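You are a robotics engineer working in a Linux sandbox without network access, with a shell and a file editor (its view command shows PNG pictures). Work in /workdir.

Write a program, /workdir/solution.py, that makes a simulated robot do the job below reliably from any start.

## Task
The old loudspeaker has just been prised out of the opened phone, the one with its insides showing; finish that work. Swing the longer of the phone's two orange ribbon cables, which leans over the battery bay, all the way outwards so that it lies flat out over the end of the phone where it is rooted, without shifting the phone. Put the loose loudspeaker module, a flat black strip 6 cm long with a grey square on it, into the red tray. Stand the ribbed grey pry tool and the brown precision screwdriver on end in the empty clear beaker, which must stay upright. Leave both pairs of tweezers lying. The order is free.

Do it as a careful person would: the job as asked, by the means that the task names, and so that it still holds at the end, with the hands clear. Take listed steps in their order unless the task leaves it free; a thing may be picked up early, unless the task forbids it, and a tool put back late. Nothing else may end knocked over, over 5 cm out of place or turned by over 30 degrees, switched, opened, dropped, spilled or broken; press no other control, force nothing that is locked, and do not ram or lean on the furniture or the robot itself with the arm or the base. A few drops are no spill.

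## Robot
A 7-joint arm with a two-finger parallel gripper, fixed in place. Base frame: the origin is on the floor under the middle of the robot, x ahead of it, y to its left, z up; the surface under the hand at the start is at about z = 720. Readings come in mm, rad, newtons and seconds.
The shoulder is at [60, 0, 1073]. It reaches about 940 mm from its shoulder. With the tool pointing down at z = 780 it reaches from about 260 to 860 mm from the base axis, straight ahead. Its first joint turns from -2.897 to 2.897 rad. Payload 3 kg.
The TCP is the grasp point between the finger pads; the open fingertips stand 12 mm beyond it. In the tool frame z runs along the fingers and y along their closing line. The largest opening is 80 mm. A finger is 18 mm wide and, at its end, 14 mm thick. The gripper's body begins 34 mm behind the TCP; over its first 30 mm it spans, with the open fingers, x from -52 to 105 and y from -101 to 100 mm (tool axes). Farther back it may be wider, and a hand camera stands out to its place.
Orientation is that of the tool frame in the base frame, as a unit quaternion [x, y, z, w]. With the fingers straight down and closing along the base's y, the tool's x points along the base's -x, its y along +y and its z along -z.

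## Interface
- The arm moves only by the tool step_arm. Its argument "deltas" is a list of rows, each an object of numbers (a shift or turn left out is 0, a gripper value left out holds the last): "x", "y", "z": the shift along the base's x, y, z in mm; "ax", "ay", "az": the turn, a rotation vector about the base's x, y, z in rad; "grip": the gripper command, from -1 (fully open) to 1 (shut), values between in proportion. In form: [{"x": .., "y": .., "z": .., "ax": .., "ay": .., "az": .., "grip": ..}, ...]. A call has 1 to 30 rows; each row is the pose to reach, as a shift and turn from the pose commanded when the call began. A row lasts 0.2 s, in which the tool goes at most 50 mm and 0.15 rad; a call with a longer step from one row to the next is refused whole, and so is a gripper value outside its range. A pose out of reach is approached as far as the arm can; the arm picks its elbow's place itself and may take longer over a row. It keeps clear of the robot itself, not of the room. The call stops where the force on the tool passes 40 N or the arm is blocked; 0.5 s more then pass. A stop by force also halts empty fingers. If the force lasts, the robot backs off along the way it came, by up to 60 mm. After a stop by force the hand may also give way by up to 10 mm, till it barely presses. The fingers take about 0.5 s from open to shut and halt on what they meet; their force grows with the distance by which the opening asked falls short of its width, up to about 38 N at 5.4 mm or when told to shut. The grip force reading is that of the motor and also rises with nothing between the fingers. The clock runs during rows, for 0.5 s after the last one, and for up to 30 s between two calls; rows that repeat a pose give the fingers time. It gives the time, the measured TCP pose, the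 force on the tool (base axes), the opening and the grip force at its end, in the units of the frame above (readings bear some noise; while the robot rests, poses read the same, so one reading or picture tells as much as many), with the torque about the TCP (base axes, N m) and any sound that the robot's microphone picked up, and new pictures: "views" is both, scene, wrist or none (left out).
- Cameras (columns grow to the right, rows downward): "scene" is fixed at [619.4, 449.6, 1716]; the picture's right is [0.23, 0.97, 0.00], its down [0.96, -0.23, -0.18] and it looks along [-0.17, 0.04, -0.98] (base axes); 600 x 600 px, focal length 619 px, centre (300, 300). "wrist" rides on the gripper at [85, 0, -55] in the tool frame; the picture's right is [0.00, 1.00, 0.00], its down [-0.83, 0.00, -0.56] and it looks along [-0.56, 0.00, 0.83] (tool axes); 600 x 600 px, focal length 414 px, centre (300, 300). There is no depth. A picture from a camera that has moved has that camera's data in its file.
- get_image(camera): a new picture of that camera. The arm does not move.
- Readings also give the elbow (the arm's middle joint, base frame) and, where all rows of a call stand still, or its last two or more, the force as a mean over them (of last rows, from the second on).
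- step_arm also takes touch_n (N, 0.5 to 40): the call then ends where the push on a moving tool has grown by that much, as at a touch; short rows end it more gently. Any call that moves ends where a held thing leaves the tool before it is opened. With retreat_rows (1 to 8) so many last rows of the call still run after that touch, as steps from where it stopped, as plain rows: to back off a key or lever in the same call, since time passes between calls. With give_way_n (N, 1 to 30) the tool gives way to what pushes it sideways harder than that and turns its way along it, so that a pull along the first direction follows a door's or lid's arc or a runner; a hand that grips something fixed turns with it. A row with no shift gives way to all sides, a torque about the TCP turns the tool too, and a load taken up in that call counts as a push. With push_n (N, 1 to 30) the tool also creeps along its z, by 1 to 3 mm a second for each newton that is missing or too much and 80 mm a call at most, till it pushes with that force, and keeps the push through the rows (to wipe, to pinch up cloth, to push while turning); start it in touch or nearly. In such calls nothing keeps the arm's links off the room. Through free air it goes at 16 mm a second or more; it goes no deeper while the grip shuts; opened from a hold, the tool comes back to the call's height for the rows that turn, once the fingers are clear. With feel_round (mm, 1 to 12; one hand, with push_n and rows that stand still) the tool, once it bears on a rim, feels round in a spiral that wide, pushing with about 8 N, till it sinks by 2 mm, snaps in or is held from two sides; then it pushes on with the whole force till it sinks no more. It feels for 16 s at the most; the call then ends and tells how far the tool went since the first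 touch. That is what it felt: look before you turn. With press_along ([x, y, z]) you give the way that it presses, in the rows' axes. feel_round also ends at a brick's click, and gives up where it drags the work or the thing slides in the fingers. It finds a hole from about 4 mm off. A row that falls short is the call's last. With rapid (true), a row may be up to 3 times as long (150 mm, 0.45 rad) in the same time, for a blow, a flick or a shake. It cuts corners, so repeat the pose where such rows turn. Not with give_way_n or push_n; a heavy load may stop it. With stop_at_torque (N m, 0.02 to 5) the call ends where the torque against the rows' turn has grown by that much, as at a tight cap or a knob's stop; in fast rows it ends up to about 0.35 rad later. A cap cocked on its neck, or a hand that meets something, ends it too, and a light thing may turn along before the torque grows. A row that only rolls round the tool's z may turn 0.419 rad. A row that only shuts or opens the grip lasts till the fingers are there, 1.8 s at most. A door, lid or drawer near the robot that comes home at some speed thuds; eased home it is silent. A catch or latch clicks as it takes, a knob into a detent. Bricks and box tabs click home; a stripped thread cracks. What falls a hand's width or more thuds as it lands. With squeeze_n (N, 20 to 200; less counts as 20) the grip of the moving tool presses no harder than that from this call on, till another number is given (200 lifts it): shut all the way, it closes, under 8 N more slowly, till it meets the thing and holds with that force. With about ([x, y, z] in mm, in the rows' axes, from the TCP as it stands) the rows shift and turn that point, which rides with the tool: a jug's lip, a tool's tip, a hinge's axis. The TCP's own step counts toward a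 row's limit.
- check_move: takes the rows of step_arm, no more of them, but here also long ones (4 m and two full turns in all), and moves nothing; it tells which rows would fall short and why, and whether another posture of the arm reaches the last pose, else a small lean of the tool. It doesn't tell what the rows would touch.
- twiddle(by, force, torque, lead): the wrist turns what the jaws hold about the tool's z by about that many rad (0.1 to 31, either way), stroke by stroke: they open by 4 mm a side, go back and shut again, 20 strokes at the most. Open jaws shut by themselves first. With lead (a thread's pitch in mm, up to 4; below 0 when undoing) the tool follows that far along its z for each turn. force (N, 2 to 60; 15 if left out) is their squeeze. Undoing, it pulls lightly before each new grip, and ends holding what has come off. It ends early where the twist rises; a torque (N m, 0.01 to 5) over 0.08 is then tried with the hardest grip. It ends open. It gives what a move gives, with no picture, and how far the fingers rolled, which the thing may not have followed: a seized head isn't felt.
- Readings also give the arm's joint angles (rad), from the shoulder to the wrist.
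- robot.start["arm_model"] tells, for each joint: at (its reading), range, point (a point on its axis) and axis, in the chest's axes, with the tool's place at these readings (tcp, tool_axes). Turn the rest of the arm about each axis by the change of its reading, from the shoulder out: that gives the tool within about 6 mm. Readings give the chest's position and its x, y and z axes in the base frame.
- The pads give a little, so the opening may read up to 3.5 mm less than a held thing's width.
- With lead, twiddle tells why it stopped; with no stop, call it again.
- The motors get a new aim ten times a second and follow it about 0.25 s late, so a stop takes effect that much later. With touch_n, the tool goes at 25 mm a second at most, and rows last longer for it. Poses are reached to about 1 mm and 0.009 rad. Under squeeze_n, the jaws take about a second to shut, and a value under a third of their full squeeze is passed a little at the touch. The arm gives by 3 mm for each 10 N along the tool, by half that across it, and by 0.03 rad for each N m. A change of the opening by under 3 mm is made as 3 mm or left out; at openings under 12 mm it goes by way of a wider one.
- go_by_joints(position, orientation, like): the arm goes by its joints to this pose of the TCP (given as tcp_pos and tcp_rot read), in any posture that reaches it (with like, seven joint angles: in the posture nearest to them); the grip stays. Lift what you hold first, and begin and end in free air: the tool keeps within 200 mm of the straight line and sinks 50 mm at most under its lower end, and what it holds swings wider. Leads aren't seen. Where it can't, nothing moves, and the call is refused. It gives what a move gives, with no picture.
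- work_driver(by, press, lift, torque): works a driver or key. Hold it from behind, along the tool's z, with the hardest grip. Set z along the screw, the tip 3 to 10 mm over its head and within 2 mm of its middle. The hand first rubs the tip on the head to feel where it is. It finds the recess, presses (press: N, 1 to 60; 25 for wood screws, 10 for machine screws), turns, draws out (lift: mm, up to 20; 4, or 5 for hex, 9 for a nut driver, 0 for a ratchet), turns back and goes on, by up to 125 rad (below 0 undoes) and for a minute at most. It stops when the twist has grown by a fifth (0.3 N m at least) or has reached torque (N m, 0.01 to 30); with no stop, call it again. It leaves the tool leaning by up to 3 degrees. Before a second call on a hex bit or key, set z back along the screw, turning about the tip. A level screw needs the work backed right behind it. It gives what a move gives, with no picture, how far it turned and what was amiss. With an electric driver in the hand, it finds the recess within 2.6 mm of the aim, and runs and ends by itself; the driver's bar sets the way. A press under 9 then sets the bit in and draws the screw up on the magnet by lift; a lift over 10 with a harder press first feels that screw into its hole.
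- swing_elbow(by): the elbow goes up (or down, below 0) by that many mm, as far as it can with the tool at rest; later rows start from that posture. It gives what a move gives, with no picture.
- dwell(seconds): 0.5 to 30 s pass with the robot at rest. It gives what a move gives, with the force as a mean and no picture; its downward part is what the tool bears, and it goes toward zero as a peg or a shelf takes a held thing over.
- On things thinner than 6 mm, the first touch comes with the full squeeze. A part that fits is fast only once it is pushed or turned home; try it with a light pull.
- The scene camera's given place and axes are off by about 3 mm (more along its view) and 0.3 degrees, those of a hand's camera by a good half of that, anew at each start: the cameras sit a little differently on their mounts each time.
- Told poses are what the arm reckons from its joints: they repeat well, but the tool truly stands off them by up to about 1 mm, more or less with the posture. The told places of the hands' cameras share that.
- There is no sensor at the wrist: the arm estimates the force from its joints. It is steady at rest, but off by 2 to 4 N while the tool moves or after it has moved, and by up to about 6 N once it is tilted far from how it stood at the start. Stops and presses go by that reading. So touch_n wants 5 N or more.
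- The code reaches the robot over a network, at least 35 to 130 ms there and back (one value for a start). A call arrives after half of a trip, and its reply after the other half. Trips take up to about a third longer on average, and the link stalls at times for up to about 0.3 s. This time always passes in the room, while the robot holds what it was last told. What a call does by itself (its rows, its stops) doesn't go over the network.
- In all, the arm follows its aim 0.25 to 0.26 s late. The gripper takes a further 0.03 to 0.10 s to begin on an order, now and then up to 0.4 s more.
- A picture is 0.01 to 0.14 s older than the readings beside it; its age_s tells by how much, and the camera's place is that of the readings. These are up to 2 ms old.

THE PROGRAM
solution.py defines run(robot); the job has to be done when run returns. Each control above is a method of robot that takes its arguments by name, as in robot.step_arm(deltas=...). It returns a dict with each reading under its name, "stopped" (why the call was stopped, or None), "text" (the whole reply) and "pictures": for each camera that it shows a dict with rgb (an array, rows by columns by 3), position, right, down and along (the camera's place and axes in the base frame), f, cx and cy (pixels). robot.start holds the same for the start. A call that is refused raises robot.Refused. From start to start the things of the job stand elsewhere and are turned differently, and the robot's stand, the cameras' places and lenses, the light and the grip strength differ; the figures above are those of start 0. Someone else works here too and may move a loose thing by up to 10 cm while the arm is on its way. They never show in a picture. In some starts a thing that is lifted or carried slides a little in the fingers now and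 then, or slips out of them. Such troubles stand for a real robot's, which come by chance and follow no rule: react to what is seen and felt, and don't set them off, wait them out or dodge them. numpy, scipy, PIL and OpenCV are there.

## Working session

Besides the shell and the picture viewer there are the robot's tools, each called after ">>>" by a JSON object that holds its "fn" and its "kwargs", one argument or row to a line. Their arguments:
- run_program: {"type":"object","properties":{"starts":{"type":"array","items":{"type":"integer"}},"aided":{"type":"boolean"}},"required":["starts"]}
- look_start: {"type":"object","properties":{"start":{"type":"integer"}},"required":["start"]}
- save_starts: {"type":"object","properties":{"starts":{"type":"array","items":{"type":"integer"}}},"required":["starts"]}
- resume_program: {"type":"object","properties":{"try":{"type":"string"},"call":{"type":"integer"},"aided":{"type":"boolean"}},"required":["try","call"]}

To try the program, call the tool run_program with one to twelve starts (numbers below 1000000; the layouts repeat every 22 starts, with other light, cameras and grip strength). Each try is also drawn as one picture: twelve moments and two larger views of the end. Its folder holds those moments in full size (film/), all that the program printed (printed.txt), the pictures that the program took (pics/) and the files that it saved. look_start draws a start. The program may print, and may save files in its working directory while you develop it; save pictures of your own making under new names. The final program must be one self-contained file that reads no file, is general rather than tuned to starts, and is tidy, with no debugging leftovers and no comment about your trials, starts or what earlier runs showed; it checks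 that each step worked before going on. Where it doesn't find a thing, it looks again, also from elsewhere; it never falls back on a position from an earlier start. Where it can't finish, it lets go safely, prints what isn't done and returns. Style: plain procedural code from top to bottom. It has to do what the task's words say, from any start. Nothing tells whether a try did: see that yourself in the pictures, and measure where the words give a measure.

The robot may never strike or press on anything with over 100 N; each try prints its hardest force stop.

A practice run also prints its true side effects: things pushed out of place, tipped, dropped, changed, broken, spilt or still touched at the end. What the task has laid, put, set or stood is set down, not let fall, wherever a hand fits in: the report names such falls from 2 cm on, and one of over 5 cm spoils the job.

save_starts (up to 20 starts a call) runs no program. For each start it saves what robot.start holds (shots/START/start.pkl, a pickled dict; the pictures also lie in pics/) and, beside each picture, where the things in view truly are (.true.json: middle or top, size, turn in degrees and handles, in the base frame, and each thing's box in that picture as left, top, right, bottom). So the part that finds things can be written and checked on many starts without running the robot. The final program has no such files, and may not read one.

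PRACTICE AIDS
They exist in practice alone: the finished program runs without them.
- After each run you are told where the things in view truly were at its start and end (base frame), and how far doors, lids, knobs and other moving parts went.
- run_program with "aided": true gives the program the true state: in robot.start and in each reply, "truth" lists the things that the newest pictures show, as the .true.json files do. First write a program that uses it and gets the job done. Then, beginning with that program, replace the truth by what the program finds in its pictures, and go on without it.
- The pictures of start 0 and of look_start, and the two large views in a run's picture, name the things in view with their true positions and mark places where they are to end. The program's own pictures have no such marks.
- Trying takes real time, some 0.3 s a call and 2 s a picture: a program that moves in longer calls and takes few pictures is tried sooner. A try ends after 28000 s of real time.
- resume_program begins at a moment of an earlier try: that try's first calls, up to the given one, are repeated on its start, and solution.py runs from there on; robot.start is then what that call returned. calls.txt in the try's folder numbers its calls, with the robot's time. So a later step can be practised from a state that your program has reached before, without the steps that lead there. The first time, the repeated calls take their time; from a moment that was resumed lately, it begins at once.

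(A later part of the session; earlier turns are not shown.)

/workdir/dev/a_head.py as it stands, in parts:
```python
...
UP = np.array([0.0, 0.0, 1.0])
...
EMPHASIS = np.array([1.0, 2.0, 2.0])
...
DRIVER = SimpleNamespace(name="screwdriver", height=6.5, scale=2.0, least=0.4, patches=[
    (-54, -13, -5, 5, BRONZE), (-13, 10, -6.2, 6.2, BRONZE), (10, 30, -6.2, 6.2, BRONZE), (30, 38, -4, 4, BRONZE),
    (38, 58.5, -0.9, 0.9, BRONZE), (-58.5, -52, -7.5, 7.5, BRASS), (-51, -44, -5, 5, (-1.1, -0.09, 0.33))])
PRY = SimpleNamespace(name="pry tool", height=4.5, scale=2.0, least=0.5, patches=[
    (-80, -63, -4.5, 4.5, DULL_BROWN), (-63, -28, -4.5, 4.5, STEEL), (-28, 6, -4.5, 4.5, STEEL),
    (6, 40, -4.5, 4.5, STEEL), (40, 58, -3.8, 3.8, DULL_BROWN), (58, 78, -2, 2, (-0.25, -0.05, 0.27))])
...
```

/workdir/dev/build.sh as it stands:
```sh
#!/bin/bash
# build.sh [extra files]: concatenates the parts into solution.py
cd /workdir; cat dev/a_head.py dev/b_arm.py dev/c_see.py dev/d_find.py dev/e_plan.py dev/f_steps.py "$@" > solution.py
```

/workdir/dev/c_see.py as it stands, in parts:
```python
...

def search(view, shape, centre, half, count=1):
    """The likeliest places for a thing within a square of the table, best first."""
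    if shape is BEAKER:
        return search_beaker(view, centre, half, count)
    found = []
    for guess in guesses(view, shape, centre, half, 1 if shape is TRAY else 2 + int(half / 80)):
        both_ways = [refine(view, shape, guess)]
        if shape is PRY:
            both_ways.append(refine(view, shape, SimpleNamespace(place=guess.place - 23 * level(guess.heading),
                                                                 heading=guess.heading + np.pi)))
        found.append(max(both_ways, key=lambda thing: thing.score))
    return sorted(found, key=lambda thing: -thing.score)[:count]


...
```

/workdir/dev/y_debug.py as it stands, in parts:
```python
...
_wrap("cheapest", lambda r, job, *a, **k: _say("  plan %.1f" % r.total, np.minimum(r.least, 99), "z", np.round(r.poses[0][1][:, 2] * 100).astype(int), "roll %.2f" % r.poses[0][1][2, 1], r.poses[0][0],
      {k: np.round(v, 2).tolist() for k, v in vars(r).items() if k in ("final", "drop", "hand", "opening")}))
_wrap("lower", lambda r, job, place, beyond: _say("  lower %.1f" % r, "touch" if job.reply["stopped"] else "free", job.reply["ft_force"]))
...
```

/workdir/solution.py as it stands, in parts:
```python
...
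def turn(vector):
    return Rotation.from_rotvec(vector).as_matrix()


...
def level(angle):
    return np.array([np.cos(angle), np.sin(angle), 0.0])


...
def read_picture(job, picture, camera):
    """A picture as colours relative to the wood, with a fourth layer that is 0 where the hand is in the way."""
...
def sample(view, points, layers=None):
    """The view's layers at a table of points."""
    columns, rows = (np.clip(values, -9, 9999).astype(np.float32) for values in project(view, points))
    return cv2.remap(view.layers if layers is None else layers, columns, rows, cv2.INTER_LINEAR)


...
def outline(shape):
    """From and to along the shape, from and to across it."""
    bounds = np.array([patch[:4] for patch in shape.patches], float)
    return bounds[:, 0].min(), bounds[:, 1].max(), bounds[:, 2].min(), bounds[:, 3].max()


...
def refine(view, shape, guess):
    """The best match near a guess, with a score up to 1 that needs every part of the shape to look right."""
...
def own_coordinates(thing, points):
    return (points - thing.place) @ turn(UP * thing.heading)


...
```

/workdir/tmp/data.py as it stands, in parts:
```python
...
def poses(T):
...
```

```bash
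cd /workdir && for s in 0 1 2; do echo "== $s"; grep -v -E "^(Traceback|  File|    |TypeError|AttributeError|numpy|$|During|ValueError)" runs/009_start$s/log.txt | grep -v Traceback | cut -c1-170 | head -90; done
```

```text
== 0
   12   search beaker v1 wrist 0.95 [624.7 570.9] 0 err [-0.7  0.1]
   12   search red tray v0 scene 0.99 [634.6 328.5] -0 err [0.4 1.5]
   12   search opened phone v0 scene 0.78 [396.7 482.4] 268 
   12 survey done cpu 10
   19   search opened phone v2 wrist 0.79 [395.5 483.4] 268 
   19   plan 0.5 [ 54.   19.8  27.7 -14.6  14.8] z [ -2 -64 -76] roll -0.00 [427.2 539.7 762.6] {'opening': 0.0, 'hand': [0.7, 0.0, 0.0, -1.0]}
   27   confirm opened phone v3 0.78 [0.7 0.9] -0.004 
   48     truth wide orange flat cable ([426.0, 416.0, 727.0], None, None, -0.0) None
   48   cable -3.0 v4 -0.0
   48 swing_cable done cpu 14
   54   search beaker v5 scene 0.95 [625.1 571.1] 0 err [-1.1 -0.1]
   54   search red tray v5 scene 0.99 [634.7 328.5] -0 err [0.3 1.5]
   54   search opened phone v5 scene 0.83 [396.7 482.6] 268 
   54 survey done cpu 22
   54   search loudspeaker v5 scene 0.87 0.38 0.36 [537.6 499.3] 0 err [-0.6  0.7]
   70   search loudspeaker v6 wrist 0.93 [536.5 500.4] 0 err [ 0.5 -0.4]
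   84   confirm loudspeaker v7 0.90 [-1.5 -0.1] 0.005 err [ 2.  -0.2]
   90   lower 0.6 touch [0.0, -0.2, 0.4]
   93   grip 0.0 -> 58.0 38.1
   98     truth old loudspeaker module ([622.0, 373.0, 992.0], -74.0, 7, None) [989.0, 995.0]
   98   search red tray v8 wrist 0.97 [633.9 328.4] 180 err [-1.1 -1.6]
   98   plan 0.0 [99.   9.1 71.3 37.6 99. ] z [ -9  15 -98] roll -0.00 [633.2 329.4 737.1] {'opening': 71.0}
  107   lower 1.2 touch [0.0, 0.2, 1.1]
  109   grip 71.0 -> 71.0 0.0
  113     truth old loudspeaker module ([633.0, 328.0, 726.0], -60.0, 0, None) [724.0, 727.0]
  113   search loudspeaker v9 wrist 0.96 [632.7 325.8] 31 err [1.4 1.8]
  113 stow_speaker done cpu 28
  118   search beaker v10 scene 0.94 [625.1 571. ] 0 err [-1.1  0. ]
  118   search red tray v10 scene 0.98 [634.7 328.5] -0 err [0.3 1.5]
  118   search opened phone v10 scene 0.82 [396.6 482.5] 268 
  118 survey done cpu 36
  118   search screwdriver v10 scene 0.59 0.26 0.19 [439.4 638.7] 146 err [-0.9 -3.4]
  134   search screwdriver v11 wrist 0.57 [439.2 637.1] 146 err [-0.1 -4.8]
  146   confirm screwdriver v12 0.63 [4.4 1.2] 0.015 err [-4.6 -5.9]
  152   lower 2.7 touch [0.3, -0.2, 2.4]
  152   ! stand_tool the fingers met something above the table
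  153   grip 23.4 -> 23.2 0.1
  154 recover done cpu 43
  160   search beaker v13 scene 0.95 [624.9 570.8] 0 err [-0.9  0.2]
  160   search red tray v13 scene 0.98 [634.5 328.5] -0 err [0.5 1.5]
  160   search opened phone v13 scene 0.82 [396.7 482.5] 268 
  160 survey done cpu 51
  160   search screwdriver v13 scene 0.60 0.28 0.27 [438.8 638.2] 144 err [-1.3 -1.8]
  179   search screwdriver v14 wrist 0.61 [437.1 638.5] 142 err [-2.8 -2.7]
  185   confirm screwdriver v15 0.57 [2.4 1.9] 0.044 err [-5.4 -4.4]
  191   lower 1.0 touch [0.1, -0.2, 1.5]
  193   grip 0.0 -> 8.4 37.6
  195   plan 1.2 [56.1 62.3  7.5  7.5  1.5] z [ -7  19 -98] roll -0.19 [362.4 585.3 737.5] {'opening': 24.0}
  208   lower -0.5 touch [0.6, -0.6, 0.7]
  210   grip 21.4 -> 21.1 0.1
  215     truth precision screwdriver ([327.0, 590.0, 726.0], -6.0, 14, None) [718.0, 735.0]
  215   search screwdriver v16 wrist 0.66 [328.1 589.9] 174 err [-3.9  0.1]
  228   confirm screwdriver v17 0.68 [-1.1  3.3] 0.041 err [-2.9 -3.1]
  235   lower 0.6 touch [-0.3, -1.3, 0.7]
  236   grip 0.0 -> 8.7 38.3
  243     truth precision screwdriver ([626.0, 567.0, 927.0], -57.0, 29, None) [895.0, 958.0]
  243   search beaker v18 wrist 0.27 [579.8 463. ] 0 err [ 44.2 108. ]
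  243   search beaker v13 scene 0.95 0.35 0.29 [624.9 570.8] 0 err [-0.9  0.2]
  249   search beaker v19 wrist 0.27 [579.4 462.5] 0 err [ 44.6 108.5]
  252     truth precision screwdriver ([389.0, 641.0, 927.0], -22.0, 29, None) [895.0, 959.0]
  252   search beaker v20 wrist 0.34 [430.1 705. ] 0 err [ 193.9 -134. ]
  254     truth precision screwdriver ([433.0, 703.0, 927.0], -41.0, 29, None) [895.0, 958.0]
  254   search beaker v21 wrist 0.38 [392.2 599.3] 0 err [231.8 -28.3]
  257   go_by_joints [0.9 1.2 0.  0.4 0.3 1.2 1.7] [0.8 1.3 0.3 0.6 0.  1.  1.7] [520.9 714.1 973.1] [686.3 861.1 996.2]
  266   lower 0.0 touch [0.0, 0.2, 0.7]
  268   grip 21.7 -> 21.7 0.1
  271   grip 27.7 -> 27.6 0.0
  272 recover done cpu 71
  278     truth precision screwdriver ([326.0, 587.0, 726.0], -4.0, 7, None) [719.0, 734.0]
  278   search beaker v22 scene 0.95 [625.2 571. ] 0 err [-1.2  0. ]
  278   search red tray v22 scene 0.98 [634.9 328.3] 180 err [-0.1 -1.7]
  278   search opened phone v22 scene 0.82 [396.8 482. ] 268 
  278 survey done cpu 79
  278   search screwdriver v22 scene 0.57 0.34 0.30 [329.9 586. ] 176 err [-1.1 -0.7]
  294   search screwdriver v23 wrist 0.63 [329.7 586.5] 177 err [-1.3 -0.2]
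  304   confirm screwdriver v24 0.73 [0.3 1.4] 0.001 err [-1.6 -1.6]
  311   lower 0.4 touch [0.5, -0.1, 0.7]
  312   grip 0.0 -> 8.4 37.9
  319     truth precision screwdriver ([629.0, 564.0, 926.0], -58.0, 30, None) [894.0, 959.0]
  319   search beaker v25 wrist 0.26 [601.7 661.1] 0 err [ 22.3 -90.1]
  319   search beaker v22 scene 0.95 0.35 0.31 [625.2 571. ] 0 err [-1.2  0. ]
  325   search beaker v26 wrist 0.27 [600.1 661.8] 0 err [ 23.9 -90.8]
  328     truth precision screwdriver ([452.0, 696.0, 927.0], -42.0, 30, None) [894.0, 959.0]
  328   search beaker v27 wrist 0.39 [397.9 595.1] 0 err [226.1 -24.1]
  332     truth precision screwdriver ([406.0, 595.0, 927.0], -9.0, 30, None) [894.0, 959.0]
  332   search beaker v28 wrist 0.27 [456.5 676.8] 0 err [ 167.5 -105.8]
  334     truth precision screwdriver ([562.0, 525.0, 927.0], -26.0, 30, None) [895.0, 959.0]
  334   search beaker v29 wrist 0.65 [625.3 569.9] 0 err [-1.3  1.1]
  337     truth precision screwdriver ([630.0, 562.0, 927.0], -58.0, 30, None) [895.0, 959.0]
  337   search beaker v30 wrist 0.28 [565.8 461.4] 0 err [ 58.2 109.6]
== 1
   10   search beaker v1 wrist 0.65 [760.5  -7.9] 0 err [ 1.5 -2.1]
   10   search red tray v0 scene 0.98 [ 587.9 -217.4] 223 err [-0.5  2.6]
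   10   search opened phone v0 scene 0.75 [548.2  63.2] 223 
   10 survey done cpu 9
   16   search opened phone v2 wrist 0.78 [549.   62.4] 223 
   16   plan 0.6 [ 23.4  22.4  25.7 -20.6  13.5] z [-47 -44 -76] roll 0.00 [611.3  79.6 762.6] {'opening': 0.0, 'hand': [0.7, 0.0, 0.0, -1.0]}
   23   confirm opened phone v3 0.75 [-0.4  0. ] -0.004 
   43     truth wide orange flat cable ([525.0, -7.0, 727.0], None, None, 0.1) None
   43   cable -4.0 v4 0.1
   43 swing_cable done cpu 12
   49   search beaker v5 scene 0.93 [760.4  -7.6] 0 err [ 1.6 -2.4]
   49   search red tray v5 scene 0.98 [ 587.3 -217.6] 43 err [ 1.1 -2.8]
   49   search opened phone v5 scene 0.78 [548.4  63.5] 223 
   49 survey done cpu 20
   49   search loudspeaker v5 scene 0.89 0.15 0.13 [659.9 -23.9] 316 err [3.7 0.7]
   64   search loudspeaker v6 wrist 0.94 [660.6 -25.5] 315 err [2.1 1.3]
   72   confirm loudspeaker v7 0.64 [1.5 1.1] 0.004 err [0.6 0.2]
   79   lower 0.6 touch [-1.8, 1.3, 2.5]
   81   grip 0.0 -> 19.8 31.1
   87     truth old loudspeaker module ([599.0, -258.0, 979.0], -164.0, 32, None) [962.0, 997.0]
   87   search red tray v8 wrist 0.99 [ 589.7 -218.8] 43 err [ 0.1 -0.4]
   87   plan 0.3 [99.   6.5 35.4 35.4 99. ] z [ 16 -21 -97] roll 0.00 [ 574.6 -202.9  737.9] {'opening': 33.0}
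   97   lower 0.7 touch [-2.3, 2.4, 5.5]
   99   grip 32.8 -> 33.0 0.0
  104     truth old loudspeaker module ([588.0, -222.0, 726.0], -144.0, 0, None) [724.0, 727.0]
  104   search loudspeaker v9 wrist 0.95 [ 587.6 -221.9] 307 err [0.3 0.3]
  104 stow_speaker done cpu 27
  109   search beaker v10 scene 0.94 [760.4  -7.6] 0 err [ 1.6 -2.4]
  109   search red tray v10 scene 0.97 [ 587.5 -217.5] 43 err [ 0.8 -2.8]
  109   search opened phone v10 scene 0.77 [548.3  63.5] 223 
  109 survey done cpu 34
  109   search screwdriver v10 scene 0.48 0.31 0.28 [686.7 144. ] 100 err [-5.3 -7.1]
  124   search screwdriver v11 wrist 0.58 [688.7 142.4] 98 err [-3.2 -5.6]
  130   confirm screwdriver v12 0.64 [2.4 0.3] 0.035 err [-5.9 -5.7]
  136   lower 2.3 touch [-1.5, 1.5, 4.2]
  138   grip 0.0 -> 10.2 30.5
  139   plan 5.0 [26.7 61.6  7.5 -2.5 -3. ] z [ 17  15 -97] roll -0.23 [593.9 173.  739.6] {'opening': 24.0}
  150   go_by_joints [-0.6  0.2  0.9  2.3 -0.1  0.5 -1.9] [ 0.3  0.2  0.   2.3  0.2  0.4 -2.2] [593.9 173.4 954.4] [593.9 173.  954.6]
  158   lower 0.3 touch [-1.5, 1.6, 1.7]
  160   grip 23.2 -> 23.1 0.0
  167     truth precision screwdriver ([581.0, 193.0, 726.0], -51.0, 1, None) [719.0, 734.0]
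  167   search screwdriver v13 wrist 0.67 [582.  188.9] 129 err [-1.2 -1.8]
  181   confirm screwdriver v14 0.72 [-0.1 -1.7] 0.004 err [-1. -0.]
  188   lower 0.4 touch [0.5, 2.7, 2.5]
  189   grip 0.0 -> 8.9 31.2
  195     truth precision screwdriver ([761.0, -10.0, 921.0], -70.0, 24, None) [893.0, 949.0]
  195   search beaker v15 wrist 0.31 [823.8  39.1] 0 err [-61.8 -49.1]
  198     truth precision screwdriver ([803.0, 84.0, 923.0], -66.0, 24, None) [895.0, 951.0]
  198   search beaker v16 wrist 0.62 [760.4  -9.7] 0 err [ 1.6 -0.3]
  198   plan 7.3 [ 7.8 99.  40.3  0.1 99. ] z [ 17 -64 -75] roll 0.00 [761.5 -11.9 839.5] {'drop': 16, 'opening': 20.0}
  204   go_by_joints [ 0.8  0.7 -0.9  1.6 -0.3  0.9  1.5] [ 0.2  0.5 -0.   1.6 -0.8  1.1  1.9] [ 762.1  -11.9 1035.3] [ 761.5  -11.9 1035.7]
  214   lower -0.2 free [-1.3, 1.8, 3.7]
  216   grip 20.0 -> 19.8 0.2
  221     truth precision screwdriver ([764.0, -22.0, 777.0], -77.0, 74, None) [722.0, 831.0]
  221   search beaker v17 wrist 0.86 [761.6  -9.1] 0 err [ 0.4 -0.9]
  221 stand_tool done cpu 52
  226   search beaker v18 scene 0.92 [760.6  -8. ] 0 err [ 1.4 -2. ]
  226   search red tray v18 scene 0.96 [ 588.1 -217.6] 223 err [-0.4  2.4]
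  226   search opened phone v18 scene 0.78 [548.4  63.5] 223 
  226 survey done cpu 60
  226   search pry tool v18 scene 0.73 0.21 0.21 [693.9 202.7] 487 err [-3.2 -1.5]
  243   search pry tool v19 wrist 0.81 [694.4 201.9] 126 err [-2.3 -1.5]
  256   confirm pry tool v20 0.45 [-6.2 -1.7] -0.001 err [3.9 0.2]
  262   lower 0.5 touch [-1.8, -0.1, 1.3]
  264   grip 0.0 -> 7.6 31.4
  267   plan 12.2 [11.1 70.3  9.4 -9.  -3.4] z [-22  19 -96] roll 0.14 [647.4  81.8 737.3] {'opening': 23.0}
  289   lower -0.3 touch [-0.3, 1.1, 3.2]
  291   grip 20.6 -> 20.8 0.2
  297     truth ribbed pry tool ([653.0, 62.0, 724.0], -68.0, 0, None) [720.0, 729.0]
  297   search pry tool v21 wrist 0.83 [651.1  61.6] 292 err [0.3 1.9]
  311   confirm pry tool v22 0.52 [3.7 2.2] -0.000 err [-3.4 -0.3]
  317   lower 2.9 touch [0.7, 0.2, 3.4]
  317   ! stand_tool the fingers met something above the table
  318   grip 29.8 -> 29.7 0.1
  319 recover done cpu 78
  324   search beaker v23 scene 0.92 [760.5  -7.9] 0 err [ 1.5 -2.1]
  324   search red tray v23 scene 0.95 [ 588.3 -217.6] 223 err [-0.3  2.2]
  324   search opened phone v23 scene 0.78 [548.4  63.5] 223 
  324 survey done cpu 86
  324   search pry tool v23 scene 0.70 0.70 0.70 [650.6  63. ] 292 err [1.8 1.8]
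  341   search pry tool v24 wrist 0.70 [651.   63.2] 292 err [1.9 1.4]
  350   confirm pry tool v25 0.52 [4.6 1.4] 0.002 err [-2.8 -0. ]
  356   lower 2.8 touch [0.0, 0.6, 4.7]
  356   ! stand_tool the fingers met something above the table
  357   grip 29.8 -> 29.7 0.0
  359 recover done cpu 92
  364   search beaker v26 scene 0.92 [760.5  -7.9] 0 err [ 1.5 -2.1]
  364   search red tray v26 scene 0.97 [ 587.4 -217.6] 43 err [ 0.9 -2.8]
  364   search opened phone v26 scene 0.78 [548.3  63.4] 223 
  364 survey done cpu 100
== 2
   13   search beaker v1 wrist 0.84 [641.5 483.3] 0 err [ 1.5 -2.3]
   13   search red tray v0 scene 0.98 [818.5 197.2] 265 err [ 2.2 -0.3]
   13   search opened phone v0 scene 0.78 [395.3 382.5] 269 
   13 survey done cpu 10
   20   search opened phone v2 wrist 0.79 [394.6 382.7] 268 
   20   plan 0.1 [ 71.2  99.   26.3 -19.   10.6] z [ -2 -64 -76] roll -0.00 [426.4 438.9 762.6] {'opening': 0.0, 'hand': [0.7, 0.0, 0.0, 0.0]}
   29   confirm opened phone v3 0.75 [0.2 3.5] -0.006 
   51     truth wide orange flat cable ([426.0, 316.0, 727.0], None, None, -0.0) None
   51   cable 82.0 v4 -0.0
   51   ! swing_cable the cable does not lie flat
   53   grip 22.0 -> 22.1 0.2
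   54 recover done cpu 13
   61   search beaker v5 scene 0.93 [641.4 483.4] 0 err [ 1.6 -2.4]
   61   search red tray v5 scene 0.98 [818.6 197.1] 265 err [ 2.2 -0.4]
   61   search opened phone v5 scene 0.84 [395.1 383. ] 269 
   61 survey done cpu 22
   74   search opened phone v6 wrist 0.81 [399.2 384.7] 268 
   74   plan 1.6 [ 66.1  99.   24.8 -23.6  -1.2] z [ -2 -64 -76] roll 0.00 [431.3 440.8 762.6] {'opening': 0.0, 'hand': [0.7, 0.0, 0.0, 0.0]}
   82   confirm opened phone v7 0.79 [ 1.7 -0.5] 0.001 
  106   go_by_joints [-0.2  0.4  0.7  1.9 -0.1  1.2 -2.5] [ 0.5  0.3  0.   2.   0.2  1.1 -2.7] [527.2 299.3 969.3] [527.4 299.2 969.6]
  109   cable -3.0 v8 -0.0
  109 swing_cable done cpu 26
  115   search beaker v9 scene 0.93 [641.4 483.3] 0 err [ 1.6 -2.3]
  115   search red tray v9 scene 0.98 [818.6 197.1] 265 err [ 2.2 -0.4]
  115   search opened phone v9 scene 0.83 [395.  383.1] 268 
  115 survey done cpu 36
  115   search loudspeaker v9 scene 0.88 0.37 0.34 [536.  400.4] 1 err [ 1.  -0.4]
  132   search loudspeaker v10 wrist 0.93 [539.7 401.2] 0 err [-2.7 -1.2]
  140   confirm loudspeaker v11 0.68 [-3.9 -1.3] -0.003 err [1.2 0.1]
  147   lower 1.5 touch [0.0, -0.9, 1.0]
  149   grip 0.0 -> 19.8 43.6
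  156     truth old loudspeaker module ([820.0, 170.0, 991.0], -178.0, 17, None) [981.0, 1001.0]
  156   search red tray v12 wrist 0.97 [818.1 197.2] 264 err [2.2 0.1]
  156   plan 0.1 [99.  11.1 99.  99.  99. ] z [   0    0 -100] roll 0.00 [818.3 197.5 736.5] {'opening': 33.0}
  166   lower 0.9 touch [0.9, -0.8, 0.9]
  168   grip 32.8 -> 32.7 0.0
  174     truth old loudspeaker module ([819.0, 197.0, 726.0], -125.0, 0, None) [724.0, 727.0]
  174   search loudspeaker v13 wrist 0.95 [817.9 198. ] 324 err [ 1.5 -0.2]
  174 stow_speaker done cpu 42
  180   search beaker v14 scene 0.93 [641.4 483.4] 0 err [ 1.6 -2.4]
  180   search red tray v14 scene 0.96 [819.9 196.7] 85 err [-1.8  1.7]
  180   search opened phone v14 scene 0.83 [395. 383.] 268 
  180 survey done cpu 52
  180   search screwdriver v14 scene 0.57 0.34 0.33 [436.  538.7] 145 err [-3.6 -5.3]
  198   search screwdriver v15 wrist 0.58 [441.1 540.6] 144 err [-0.5 -0.8]
  204   confirm screwdriver v16 0.61 [3.6 1.7] 0.063 err [-4.3 -2.2]
  211   lower 1.6 touch [-0.4, -0.5, 0.1]
  213   grip 0.0 -> 8.2 44.2
  214   plan 0.7 [21.5 39.  99.  99.  19. ] z [ 12  20 -97] roll -0.23 [533.3 355.3 738.7] {'opening': 24.0}
  225   lower -0.2 touch [0.5, -0.7, 1.2]
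  227   grip 21.2 -> 21.1 0.0
  233     truth precision screwdriver ([506.0, 371.0, 726.0], -34.0, 17, None) [718.0, 735.0]
  233   search screwdriver v17 wrist 0.69 [510.2 371.8] 145 err [-2.   2.9]
  245   confirm screwdriver v18 0.64 [1.  4.1] 0.006 err [-3.  -1.1]
  252   lower 1.4 touch [0.3, -0.1, -0.2]
  254   grip 0.0 -> 8.6 44.0
  259     truth precision screwdriver ([646.0, 479.0, 927.0], -46.0, 33, None) [895.0, 960.0]
  259   search beaker v19 wrist 0.26 [672.2 552.9] 0 err [-29.2 -71.9]
  259   search beaker v14 scene 0.93 0.46 0.37 [641.4 483.4] 0 err [ 1.6 -2.4]
  266   search beaker v20 wrist 0.26 [602.1 560.8] 0 err [ 40.9 -79.8]
  271     truth precision screwdriver ([445.0, 735.0, 947.0], 42.0, 65, None) [895.0, 999.0]
  271   search beaker v21 wrist 0.53 [493.3 926.8] 0 err [ 149.7 -445.8]
  274   go_by_joints [ 1.1  1.1  0.1  0.5 -0.1  1.3  0.5] [1.  1.2 0.2 0.6 0.  1.2 0.6] [ 437.5  751.2 1006. ] [527.6 947.  995.9]
  284   lower -0.4 touch [0.6, -0.6, 1.7]
  286   grip 21.6 -> 21.4 0.1
  289   grip 27.4 -> 27.7 0.1
  290 recover done cpu 69
  296     truth precision screwdriver ([505.0, 370.0, 726.0], -35.0, 16, None) [718.0, 735.0]
  296   search beaker v22 scene 0.93 [641.4 483.4] 0 err [ 1.6 -2.4]
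  296   search red tray v22 scene 0.96 [819.6 196.8] 85 err [-1.9  1.5]
  296   search opened phone v22 scene 0.84 [395. 383.] 268 
  296 survey done cpu 79
  296   search screwdriver v22 scene 0.59 0.37 0.32 [504.3 365.8] 146 err [-3.2 -3.8]
  313   search screwdriver v23 wrist 0.56 [508.1 365.1] 145 err [ 0.3 -2.3]
  322   confirm screwdriver v24 0.67 [3.3 0.3] 0.014 err [-3.  -2.5]
  328   lower 1.2 touch [0.8, -1.6, 1.5]
  330   grip 0.0 -> 8.6 44.1
  336     truth precision screwdriver ([600.0, 506.0, 926.0], -30.0, 31, None) [894.0, 959.0]
  336   search beaker v25 wrist 0.30 [603.  561.1] 0 err [ 40.  -80.1]
  338     truth precision screwdriver ([607.0, 558.0, 926.0], -40.0, 32, None) [894.0, 959.0]
  338   search beaker v26 wrist 0.35 [642.1 480.3] 0 err [0.9 0.7]
  338   search beaker v22 scene 0.93 0.46 0.40 [641.4 483.4] 0 err [ 1.6 -2.4]
  345     truth precision screwdriver ([646.0, 482.0, 927.0], -30.0, 32, None) [894.0, 960.0]
  345   search beaker v27 wrist 0.26 [602.9 564.7] 0 err [ 40.1 -83.7]
  350     truth precision screwdriver ([445.0, 734.0, 946.0], 43.0, 64, None) [894.0, 998.0]
  350   search beaker v28 wrist 0.50 [492.6 926.2] 0 err [ 150.4 -445.2]
  353   go_by_joints [1.1 1.2 0.  0.5 0.  1.3 0.5] [1.  1.2 0.2 0.6 0.  1.2 0.6] [ 433.   753.1 1005.5] [527.  946.5 995.4]
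  362   lower 0.3 touch [-0.9, -1.1, 0.9]
  364   grip 21.6 -> 21.4 0.1
  367   grip 27.4 -> 27.7 0.1
```

```bash
cd /workdir; cat tmp/plan.py; cat tmp/data.py; ls runs/009_start1
```

```text
import sys,time; sys.path.insert(0,'tmp'); sys.path.insert(0,'.')
from data import *
import solution as S, cv2
from types import SimpleNamespace as NS
np.set_printoptions(precision=0,suppress=True,linewidth=200)
def th(P,k): return NS(place=P[k][0]*[1,1,0]+[0,0,720],heading=P[k][1])
def mk(st,P):
    model={k:np.array(v,float) for k,v in st['arm_model'].items()}; chest=np.array(st['chest position'],float)
    v=S.read_picture(None,st['pictures']['scene'],'scene'); c=v.position+v.along*(S.TABLE-v.position[2])/v.along[2]
    job=NS(model=model,chest=chest,shoulder=chest+model['point'][1],middle=c,load=np.zeros((0,3)),width=0,scene=v,view=v)
    S.note(job,st)
    sp=S.search(v,S.SPEAKER,th(P,'speaker').place,25)[0]; v.position=v.position+th(P,'speaker').place-sp.place
    job.beaker=th(P,'beaker'); job.tray=th(P,'tray'); job.phone=th(P,'phone'); job.bulky=S.chart_bulky(job)
    return job
def desc(o,t):
    p,f=o.poses[0]; a=S.level(t.heading)
    return 'c%.1f o%.0f u%.0f fw%.2f roll%.2f cam%+d %s g%s'%(o.total,o.opening,(p-t.place)@a,np.arcsin(f[:,2]@a),f[2,1],np.sign(f[:,0]@a+1e-2),'F' if o.final else 'relay',np.minimum(o.least,99)[[0,1,2,4]])
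def setload(job,shape,t,g):
    u0,u1,v0,v1=S.outline(shape); body=S.block((u0,u1),(v0,v1),(0,2*shape.middle),8)@S.turn(S.UP*t.heading).T
    job.load=(t.place+body-g.poses[0][0])@g.poses[0][1]
if __name__=='__main__':
  for s,st,P in scenes(eval(sys.argv[1])):
    t0=time.time(); job=mk(st,P); out=[]
    C=S.cheapest; last=[None]
    def ch(*a,**k): last[0]=C(*a,**k); return last[0]
    S.cheapest=ch
    try:
        ph=th(P,'phone'); job.flat=S.chart_flat(job,S.PHONE,ph); S.choose_sweep(job,ph); o=last[0]
        out.append('cable c%.1f %s g%s'%(o.total,np.round(o.hand,1).tolist(),np.minimum(o.least,99)[[0,1,2,4]]))
    except RuntimeError as e: out.append('cable FAIL')
    taken=np.zeros((0,3)); gone=[]
    for k,shape in (('speaker',S.SPEAKER),('driver',S.DRIVER),('pry',S.PRY)):
      try:
        t=th(P,k); job.load=np.zeros((0,3)); job.flat=S.chart_flat(job,shape,t)
        pts=S.grid(t.place,390,1.5); m=job.flat.field<0
        for sh,tt in gone: m&=S.outside(sh,tt,pts)>(4 if sh is S.SPEAKER else 1.5)
        job.flat=S.chart(m,pts); gone.append((shape,t))
        g=S.cheapest(job,S.grasps(job,shape,t)); out.append(k[:3]+' '+desc(g,t)); setload(job,shape,t,g)
        if not g.final:
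            o=S.choose_free_spot(job,shape,t,g); d=S.turn_between(g.poses[0][1],o.poses[0][1])[2]
            out.append('  spot c%.1f d%s tw%.1f'%(o.total,S.own_coordinates(th(P,'pry'),o.place)[:2],d))
            t=NS(place=o.place,heading=t.heading+d); job.load=np.zeros((0,3)); g=S.cheapest(job,S.grasps(job,shape,t)); out.append('  '+desc(g,t)); setload(job,shape,t,g)
        job.flat=S.NOTHING
        if k=='speaker': o=S.choose_spot_in_tray(job,t,g); out.append('tray c%.1f g%.0f'%(o.total,o.least[1]))
        else:
            p,f=g.poses[0]; down=S.level(t.heading)@f; foot=(t.place+shape.middle*S.UP-p)@f+S.outline(shape)[1]*down
            o=S.choose_spot_in_beaker(job,foot,down,taken+job.beaker.place); taken=np.outer(np.arange(-20,36,5),S.level(o.heading))
            out.append('in c%.1f drop%d tilt%.2f g%.0f'%(o.total,o.drop,np.arccos(-o.poses[0][1][2,2]),o.least[0]))
      except RuntimeError as e: out.append(k+' FAIL')
    S.cheapest=C
    print(s,' | '.join(out),'%.0fs'%(time.time()-t0),flush=True)
import pickle,json,glob,numpy as np
def poses(T):
    d={t['name']:t for t in T}; o={}
    def lv(a): return np.array([np.cos(a),np.sin(a),0])
    if 'old loudspeaker module' in d:
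        t=d['old loudspeaker module']; o['speaker']=(np.array(t['centre'],float),np.radians(t['yaw']+90))
    if 'opened phone' in d:
        t=d['opened phone']; o['phone']=(np.array(t['centre'],float),np.radians(t['yaw']))
    elif 'wide orange flat cable' in d:
        t=d['wide orange flat cable']; a=np.arctan2(t['axis'][1],t['axis'][0])-np.arctan2(-.13,-.99)+np.radians(-92)
        o['phone']=(np.array(t['pivot'])-49.1*lv(a)-26.7*lv(a+np.pi/2)-[0,0,3],a)
    if 'precision screwdriver' in d:
        t=d['precision screwdriver']; a=np.radians(t['yaw']+180); o['driver']=(np.array(t['centre'])-5*lv(a),a)
    if 'ribbed pry tool' in d:
        t=d['ribbed pry tool']; o['pry']=(np.array(t['centre'],float),np.radians(t['yaw']))
    if 'clear water beaker' in d: o['beaker']=(np.array(d['clear water beaker']['centre'],float),0)
    if 'red job tray' in d: t=d['red job tray']; o['tray']=(np.array(t['centre'],float),np.radians(t['yaw']+90))
    return o
def scenes(ids=None):
    for s in ids or sorted(int(p.split('/')[1]) for p in glob.glob('shots/*/start.pkl')):
        st=pickle.load(open(f'shots/{s}/start.pkl','rb'))
        yield s,st,poses(json.load(open(f'shots/{s}/pics/000_scene.true.json'))['things'])
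def looks():
    for p in sorted(glob.glob('runs/*/looks.pkl')):
        for L in pickle.load(open(p,'rb')): yield p.split('/')[1],L,poses(L['truth'])
calls.txt
film
film.png
log.txt
pics
printed.txt
solution.py
views.pkl
```

```bash
cd /workdir && cat > tmp/views.py <<'EOF'
import sys,pickle,cv2,numpy as np
def load(run):
    V=pickle.load(open(f'runs/{run}/views.pkl','rb'))
    for v in V: v['pic']['rgb']=cv2.imdecode(v['pic']['png'],1)
    return V
if __name__=='__main__':
    ims=[]
    for a in sys.argv[1:]:
        run,ids=a.split(':'); V=load(run)
        for i in ids.split(','):
            im=V[int(i)]['pic']['rgb'][...,::-1].copy(); cv2.putText(im,f'{run} v{i}',(5,18),0,0.55,(255,0,255),2); ims.append(im)
    n=min(3,len(ims))
    while len(ims)%n: ims.append(ims[0]*0)
    cv2.imwrite('tmp/a.png',np.vstack([np.hstack(ims[i:i+n]) for i in range(0,len(ims),n)]))
EOF
python3 tmp/views.py 009_start1:11,12,14,21,22,15
```

```text
(no output)
```

View /workdir/tmp/a.png

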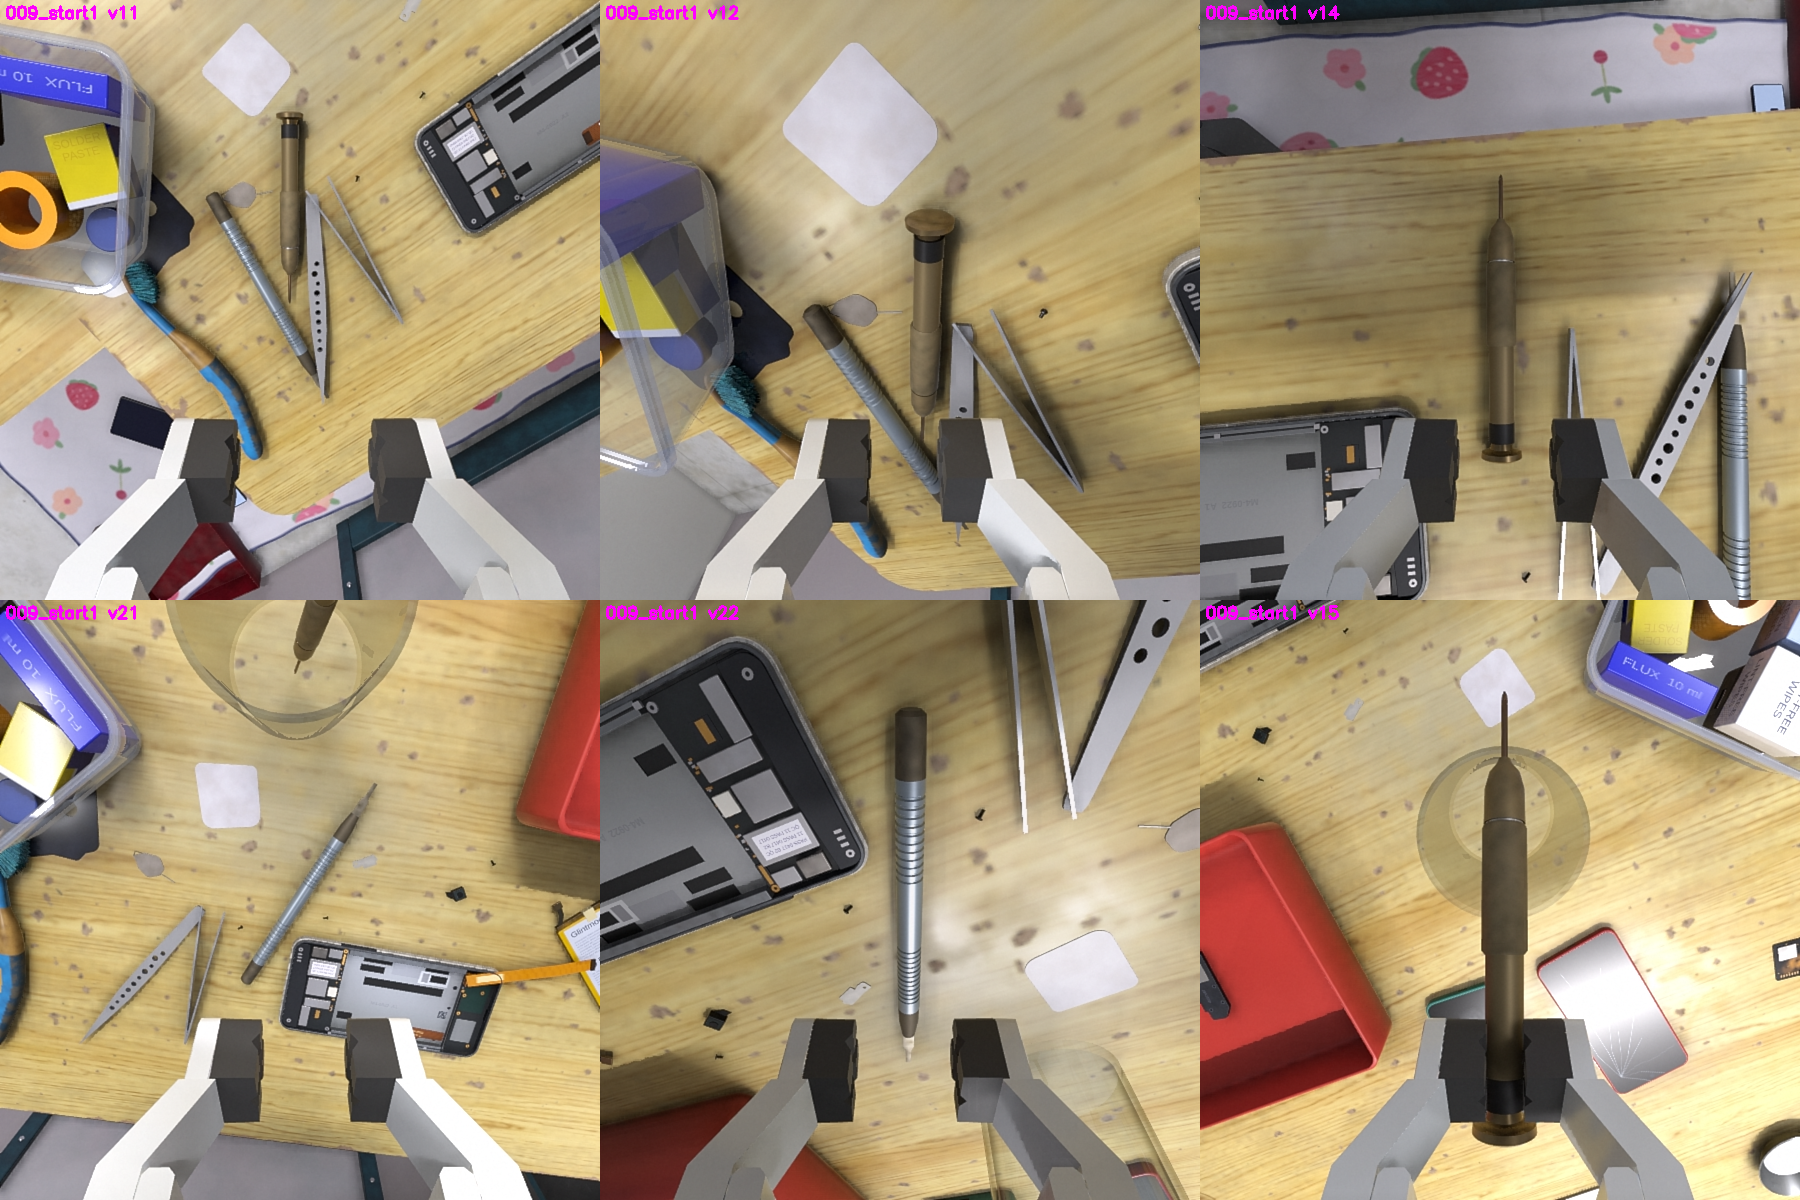

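```bash
cd /workdir && sed -i 's/np.round(v, 2).tolist()/np.round(np.array(v, float), 2).tolist()/' dev/y_debug.py && dev/build.sh && cat > tmp/ovt.py <<'EOF'
import sys; sys.path.insert(0,'tmp'); sys.path.insert(0,'.')
from views import load
from data import poses
import solution as S, cv2, numpy as np
from types import SimpleNamespace as NS
def mkview(v):
    job=NS(opening=v['opening'],load=v['load'],place=v['place'],frame=v['frame'])
    return S.read_picture(job,v['pic'],v['camera'])
def crop(v,view,shape,things,z=3):
    # rectified strip about first thing
    t=things[0]; u,w=np.meshgrid(np.arange(-90,90,1/z),np.arange(-20,20,1/z))
    pts=t.place+np.dstack([u,w,0*u+shape.middle])@S.turn(S.UP*t.heading).T
    im=S.sample(view,pts,v['pic']['rgb'])[...,::-1].copy()
    for th,col in zip(things,((0,255,0),(255,0,255),(0,255,255))):
        u0,u1,_,_=S.outline(shape)
        for uu in (u0,-20,20,u1):
            o=S.own_coordinates(t,th.place+uu*S.level(th.heading)); cv2.circle(im,(int((o[0]+90)*z),int((o[1]+20)*z)),2,col,-1)
    return im
if __name__=='__main__':
    ims=[]
    for run,ids,k in (('009_start0',(11,12,14,15,16,17,23,24),'driver'),('009_start1',(11,12,13,14),'driver'),('009_start2',(15,16,17,18,23,24),'driver'),('009_start1',(19,20,21,22,24,25),'pry')):
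        V=load(run); shape=S.DRIVER if k=='driver' else S.PRY
        for i in ids:
            v=V[i]; view=mkview(v); P=poses(v['truth'])[k]; t=NS(place=P[0]*[1,1,0]+[0,0,720],heading=P[1])
            e=S.refine(view,shape,t); im=crop(v,view,shape,[t,e]); cv2.putText(im,f'{run} v{i}',(5,14),0,0.45,(255,0,255),1); ims.append(im)
    cv2.imwrite('tmp/a.png',np.vstack([np.hstack(ims[i:i+3]) for i in range(0,len(ims),3)]))
EOF
python3 tmp/ovt.py
```

```text
(no output)
```

View /workdir/tmp/a.png

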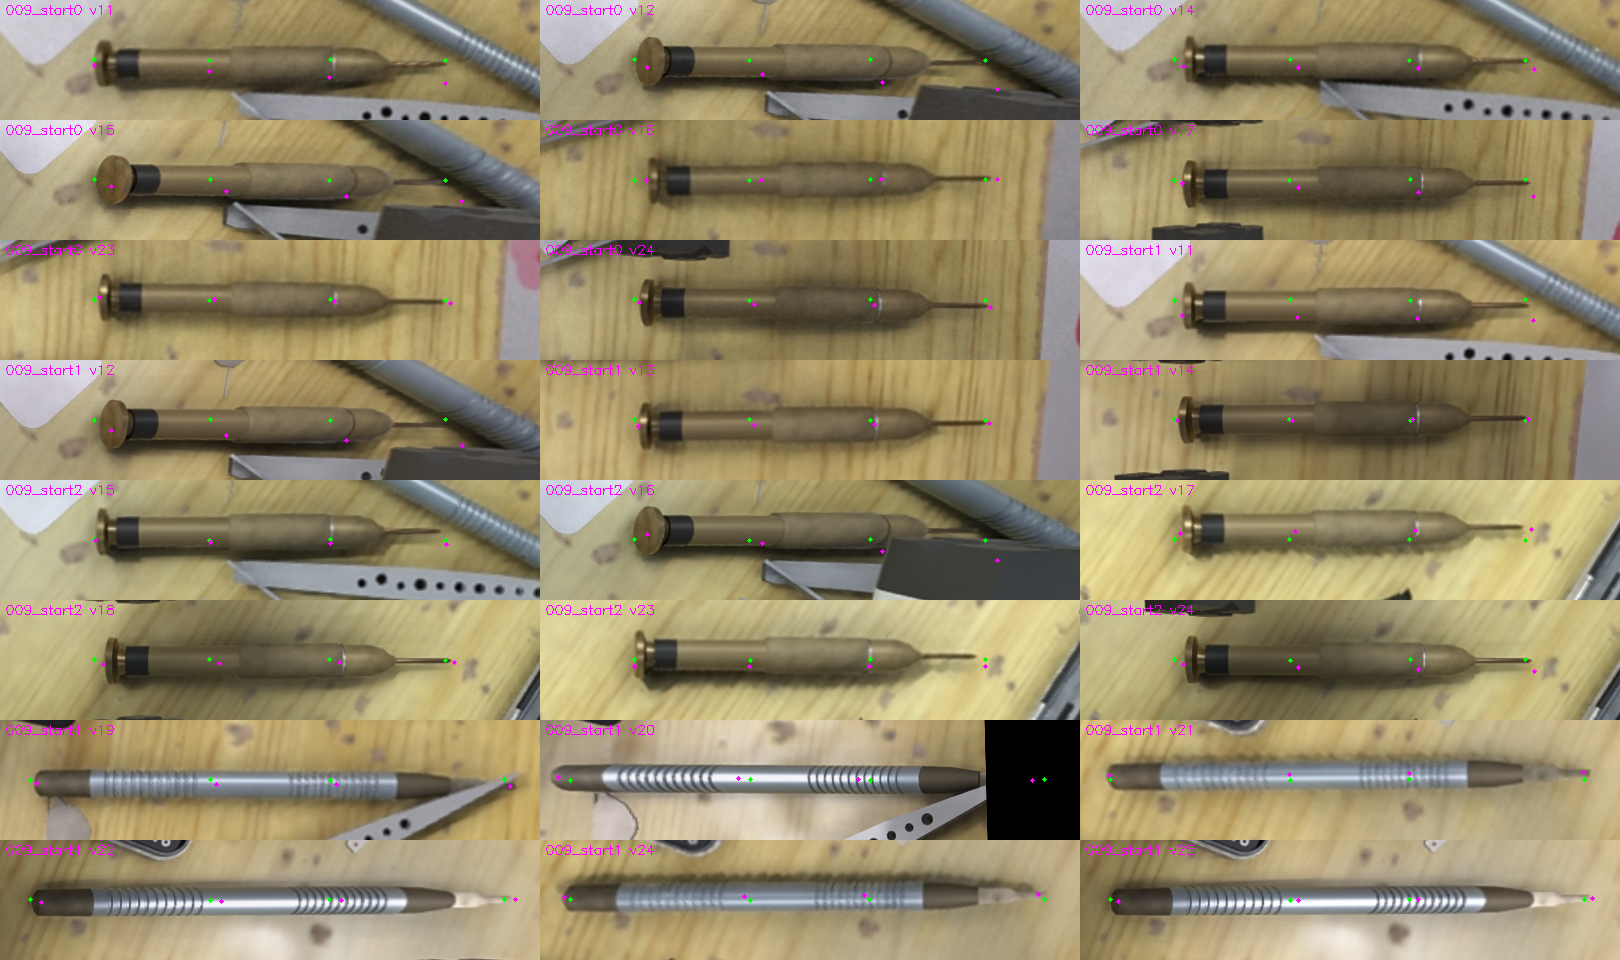

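```bash
cd /workdir && python3 - <<'EOF'
p='dev/c_see.py'; s=open(p).read()
s=s.replace('''def search(view, shape, centre, half, count=1):''','''def trace(view, shape, thing):
    """A round tool's place and heading, made exact by its two long edges and by the bands around it."""
    if shape not in (DRIVER, PRY):
        return thing
    u = np.arange(*outline(shape)[:2], 0.5)
    radius, paint = np.zeros(len(u)), np.zeros((len(u), 3))
    for u0, u1, _, v1, colour in shape.patches:
        radius[(u >= u0) & (u < u1)], paint[(u >= u0) & (u < u1)] = v1, colour

    def slopes(place, heading, ticks, rise, sigma, order):
        own = np.stack(np.broadcast_arrays(*ticks, shape.middle + rise), -1)
        layers = sample(view, place + own @ turn(UP * heading).T)
        seen = ndimage.minimum_filter(layers[..., 3], 9)[..., None] > 0.99
        return ndimage.gaussian_filter(layers[..., :3] * EMPHASIS, sigma + (0,), order + (0,)) * seen

    across = slopes(thing.place, thing.heading, (u[:, None], np.arange(-80, 81) / 4), 0.0, (4, 1.5), (0, 1))
    edges = np.sqrt(np.linalg.norm(across, axis=2))
    lines = np.array(list(product(np.arange(-7, 7.1, 0.25), np.arange(-0.1, 0.101, 0.004))))
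    axes = lines[:, :1] + lines[:, 1:] * u
    left, right = (edges[np.arange(len(u)), np.rint(80 + 4 * (axes + side)).astype(int).clip(0, 160)]
                   for side in (radius, -radius))
    offset, slope = lines[np.sqrt(left * right).sum(1).argmax()]
    place, heading = thing.place + offset * level(thing.heading + np.pi / 2), thing.heading + slope
    shifts = np.arange(-8, 8.1, 0.25)
    bands = slopes(place, heading, (u[:, None] + shifts, 0.0), 0.9 * radius[:, None], (2, 0), (1, 0))
    wanted = ndimage.gaussian_filter1d(paint * EMPHASIS, 2, axis=0, order=1)
    shift = shifts[(bands * wanted[:, None]).sum((0, 2)).argmax()]
    return SimpleNamespace(place=place + shift * level(heading), heading=heading, score=thing.score)


def search(view, shape, centre, half, count=1):''')
open(p,'w').write(s)
p='tmp/ovt.py'; s=open(p).read()
s=s.replace("e=S.refine(view,shape,t); im=crop(v,view,shape,[t,e])","e=S.refine(view,shape,t); f=S.trace(view,shape,e); print(run,i,S.own_coordinates(t,f.place)[:2].round(1),round(f.heading-t.heading,3)); im=crop(v,view,shape,[f,t])")
open(p,'w').write(s)
EOF
dev/build.sh; python3 tmp/ovt.py | paste - - -
```

```text
009_start0 11 [1.4 1.3] 0.005	009_start0 12 [2.5 0.7] 0.004	009_start0 14 [ 3. -0.] 0.004
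009_start0 15 [2.7 0.4] 0.009	009_start0 16 [ 3.6 -0.3] -0.008	009_start0 17 [3.3 1. ] -0.003
009_start0 23 [ 1.2 -0.3] 0.011	009_start0 24 [2.5 1.2] 0.01	009_start1 11 [2.9 1.8] -0.004
009_start1 12 [3.5 1.5] 0.002	009_start1 13 [1.7 1.5] -0.012	009_start1 14 [ 2.  -0.5] -0.007
009_start2 15 [ 0.6 -2.8] -0.004	009_start2 16 [ 1.5 -3.2] -0.004	009_start2 17 [ 1.4 -3.9] -0.008
009_start2 18 [3.8 0.3] -0.003	009_start2 23 [-0.9 -1.5] 0.003	009_start2 24 [3.7 0. ] 0.0
009_start1 19 [2.6 1.5] 0.007	009_start1 20 [-1.1 -0.3] 0.006	009_start1 21 [ 0.7 -1.9] -0.007
009_start1 22 [2.1 0.3] -0.006	009_start1 24 [-1.  -1.4] -0.006	009_start1 25 [ 1.5 -0. ] -0.007
```

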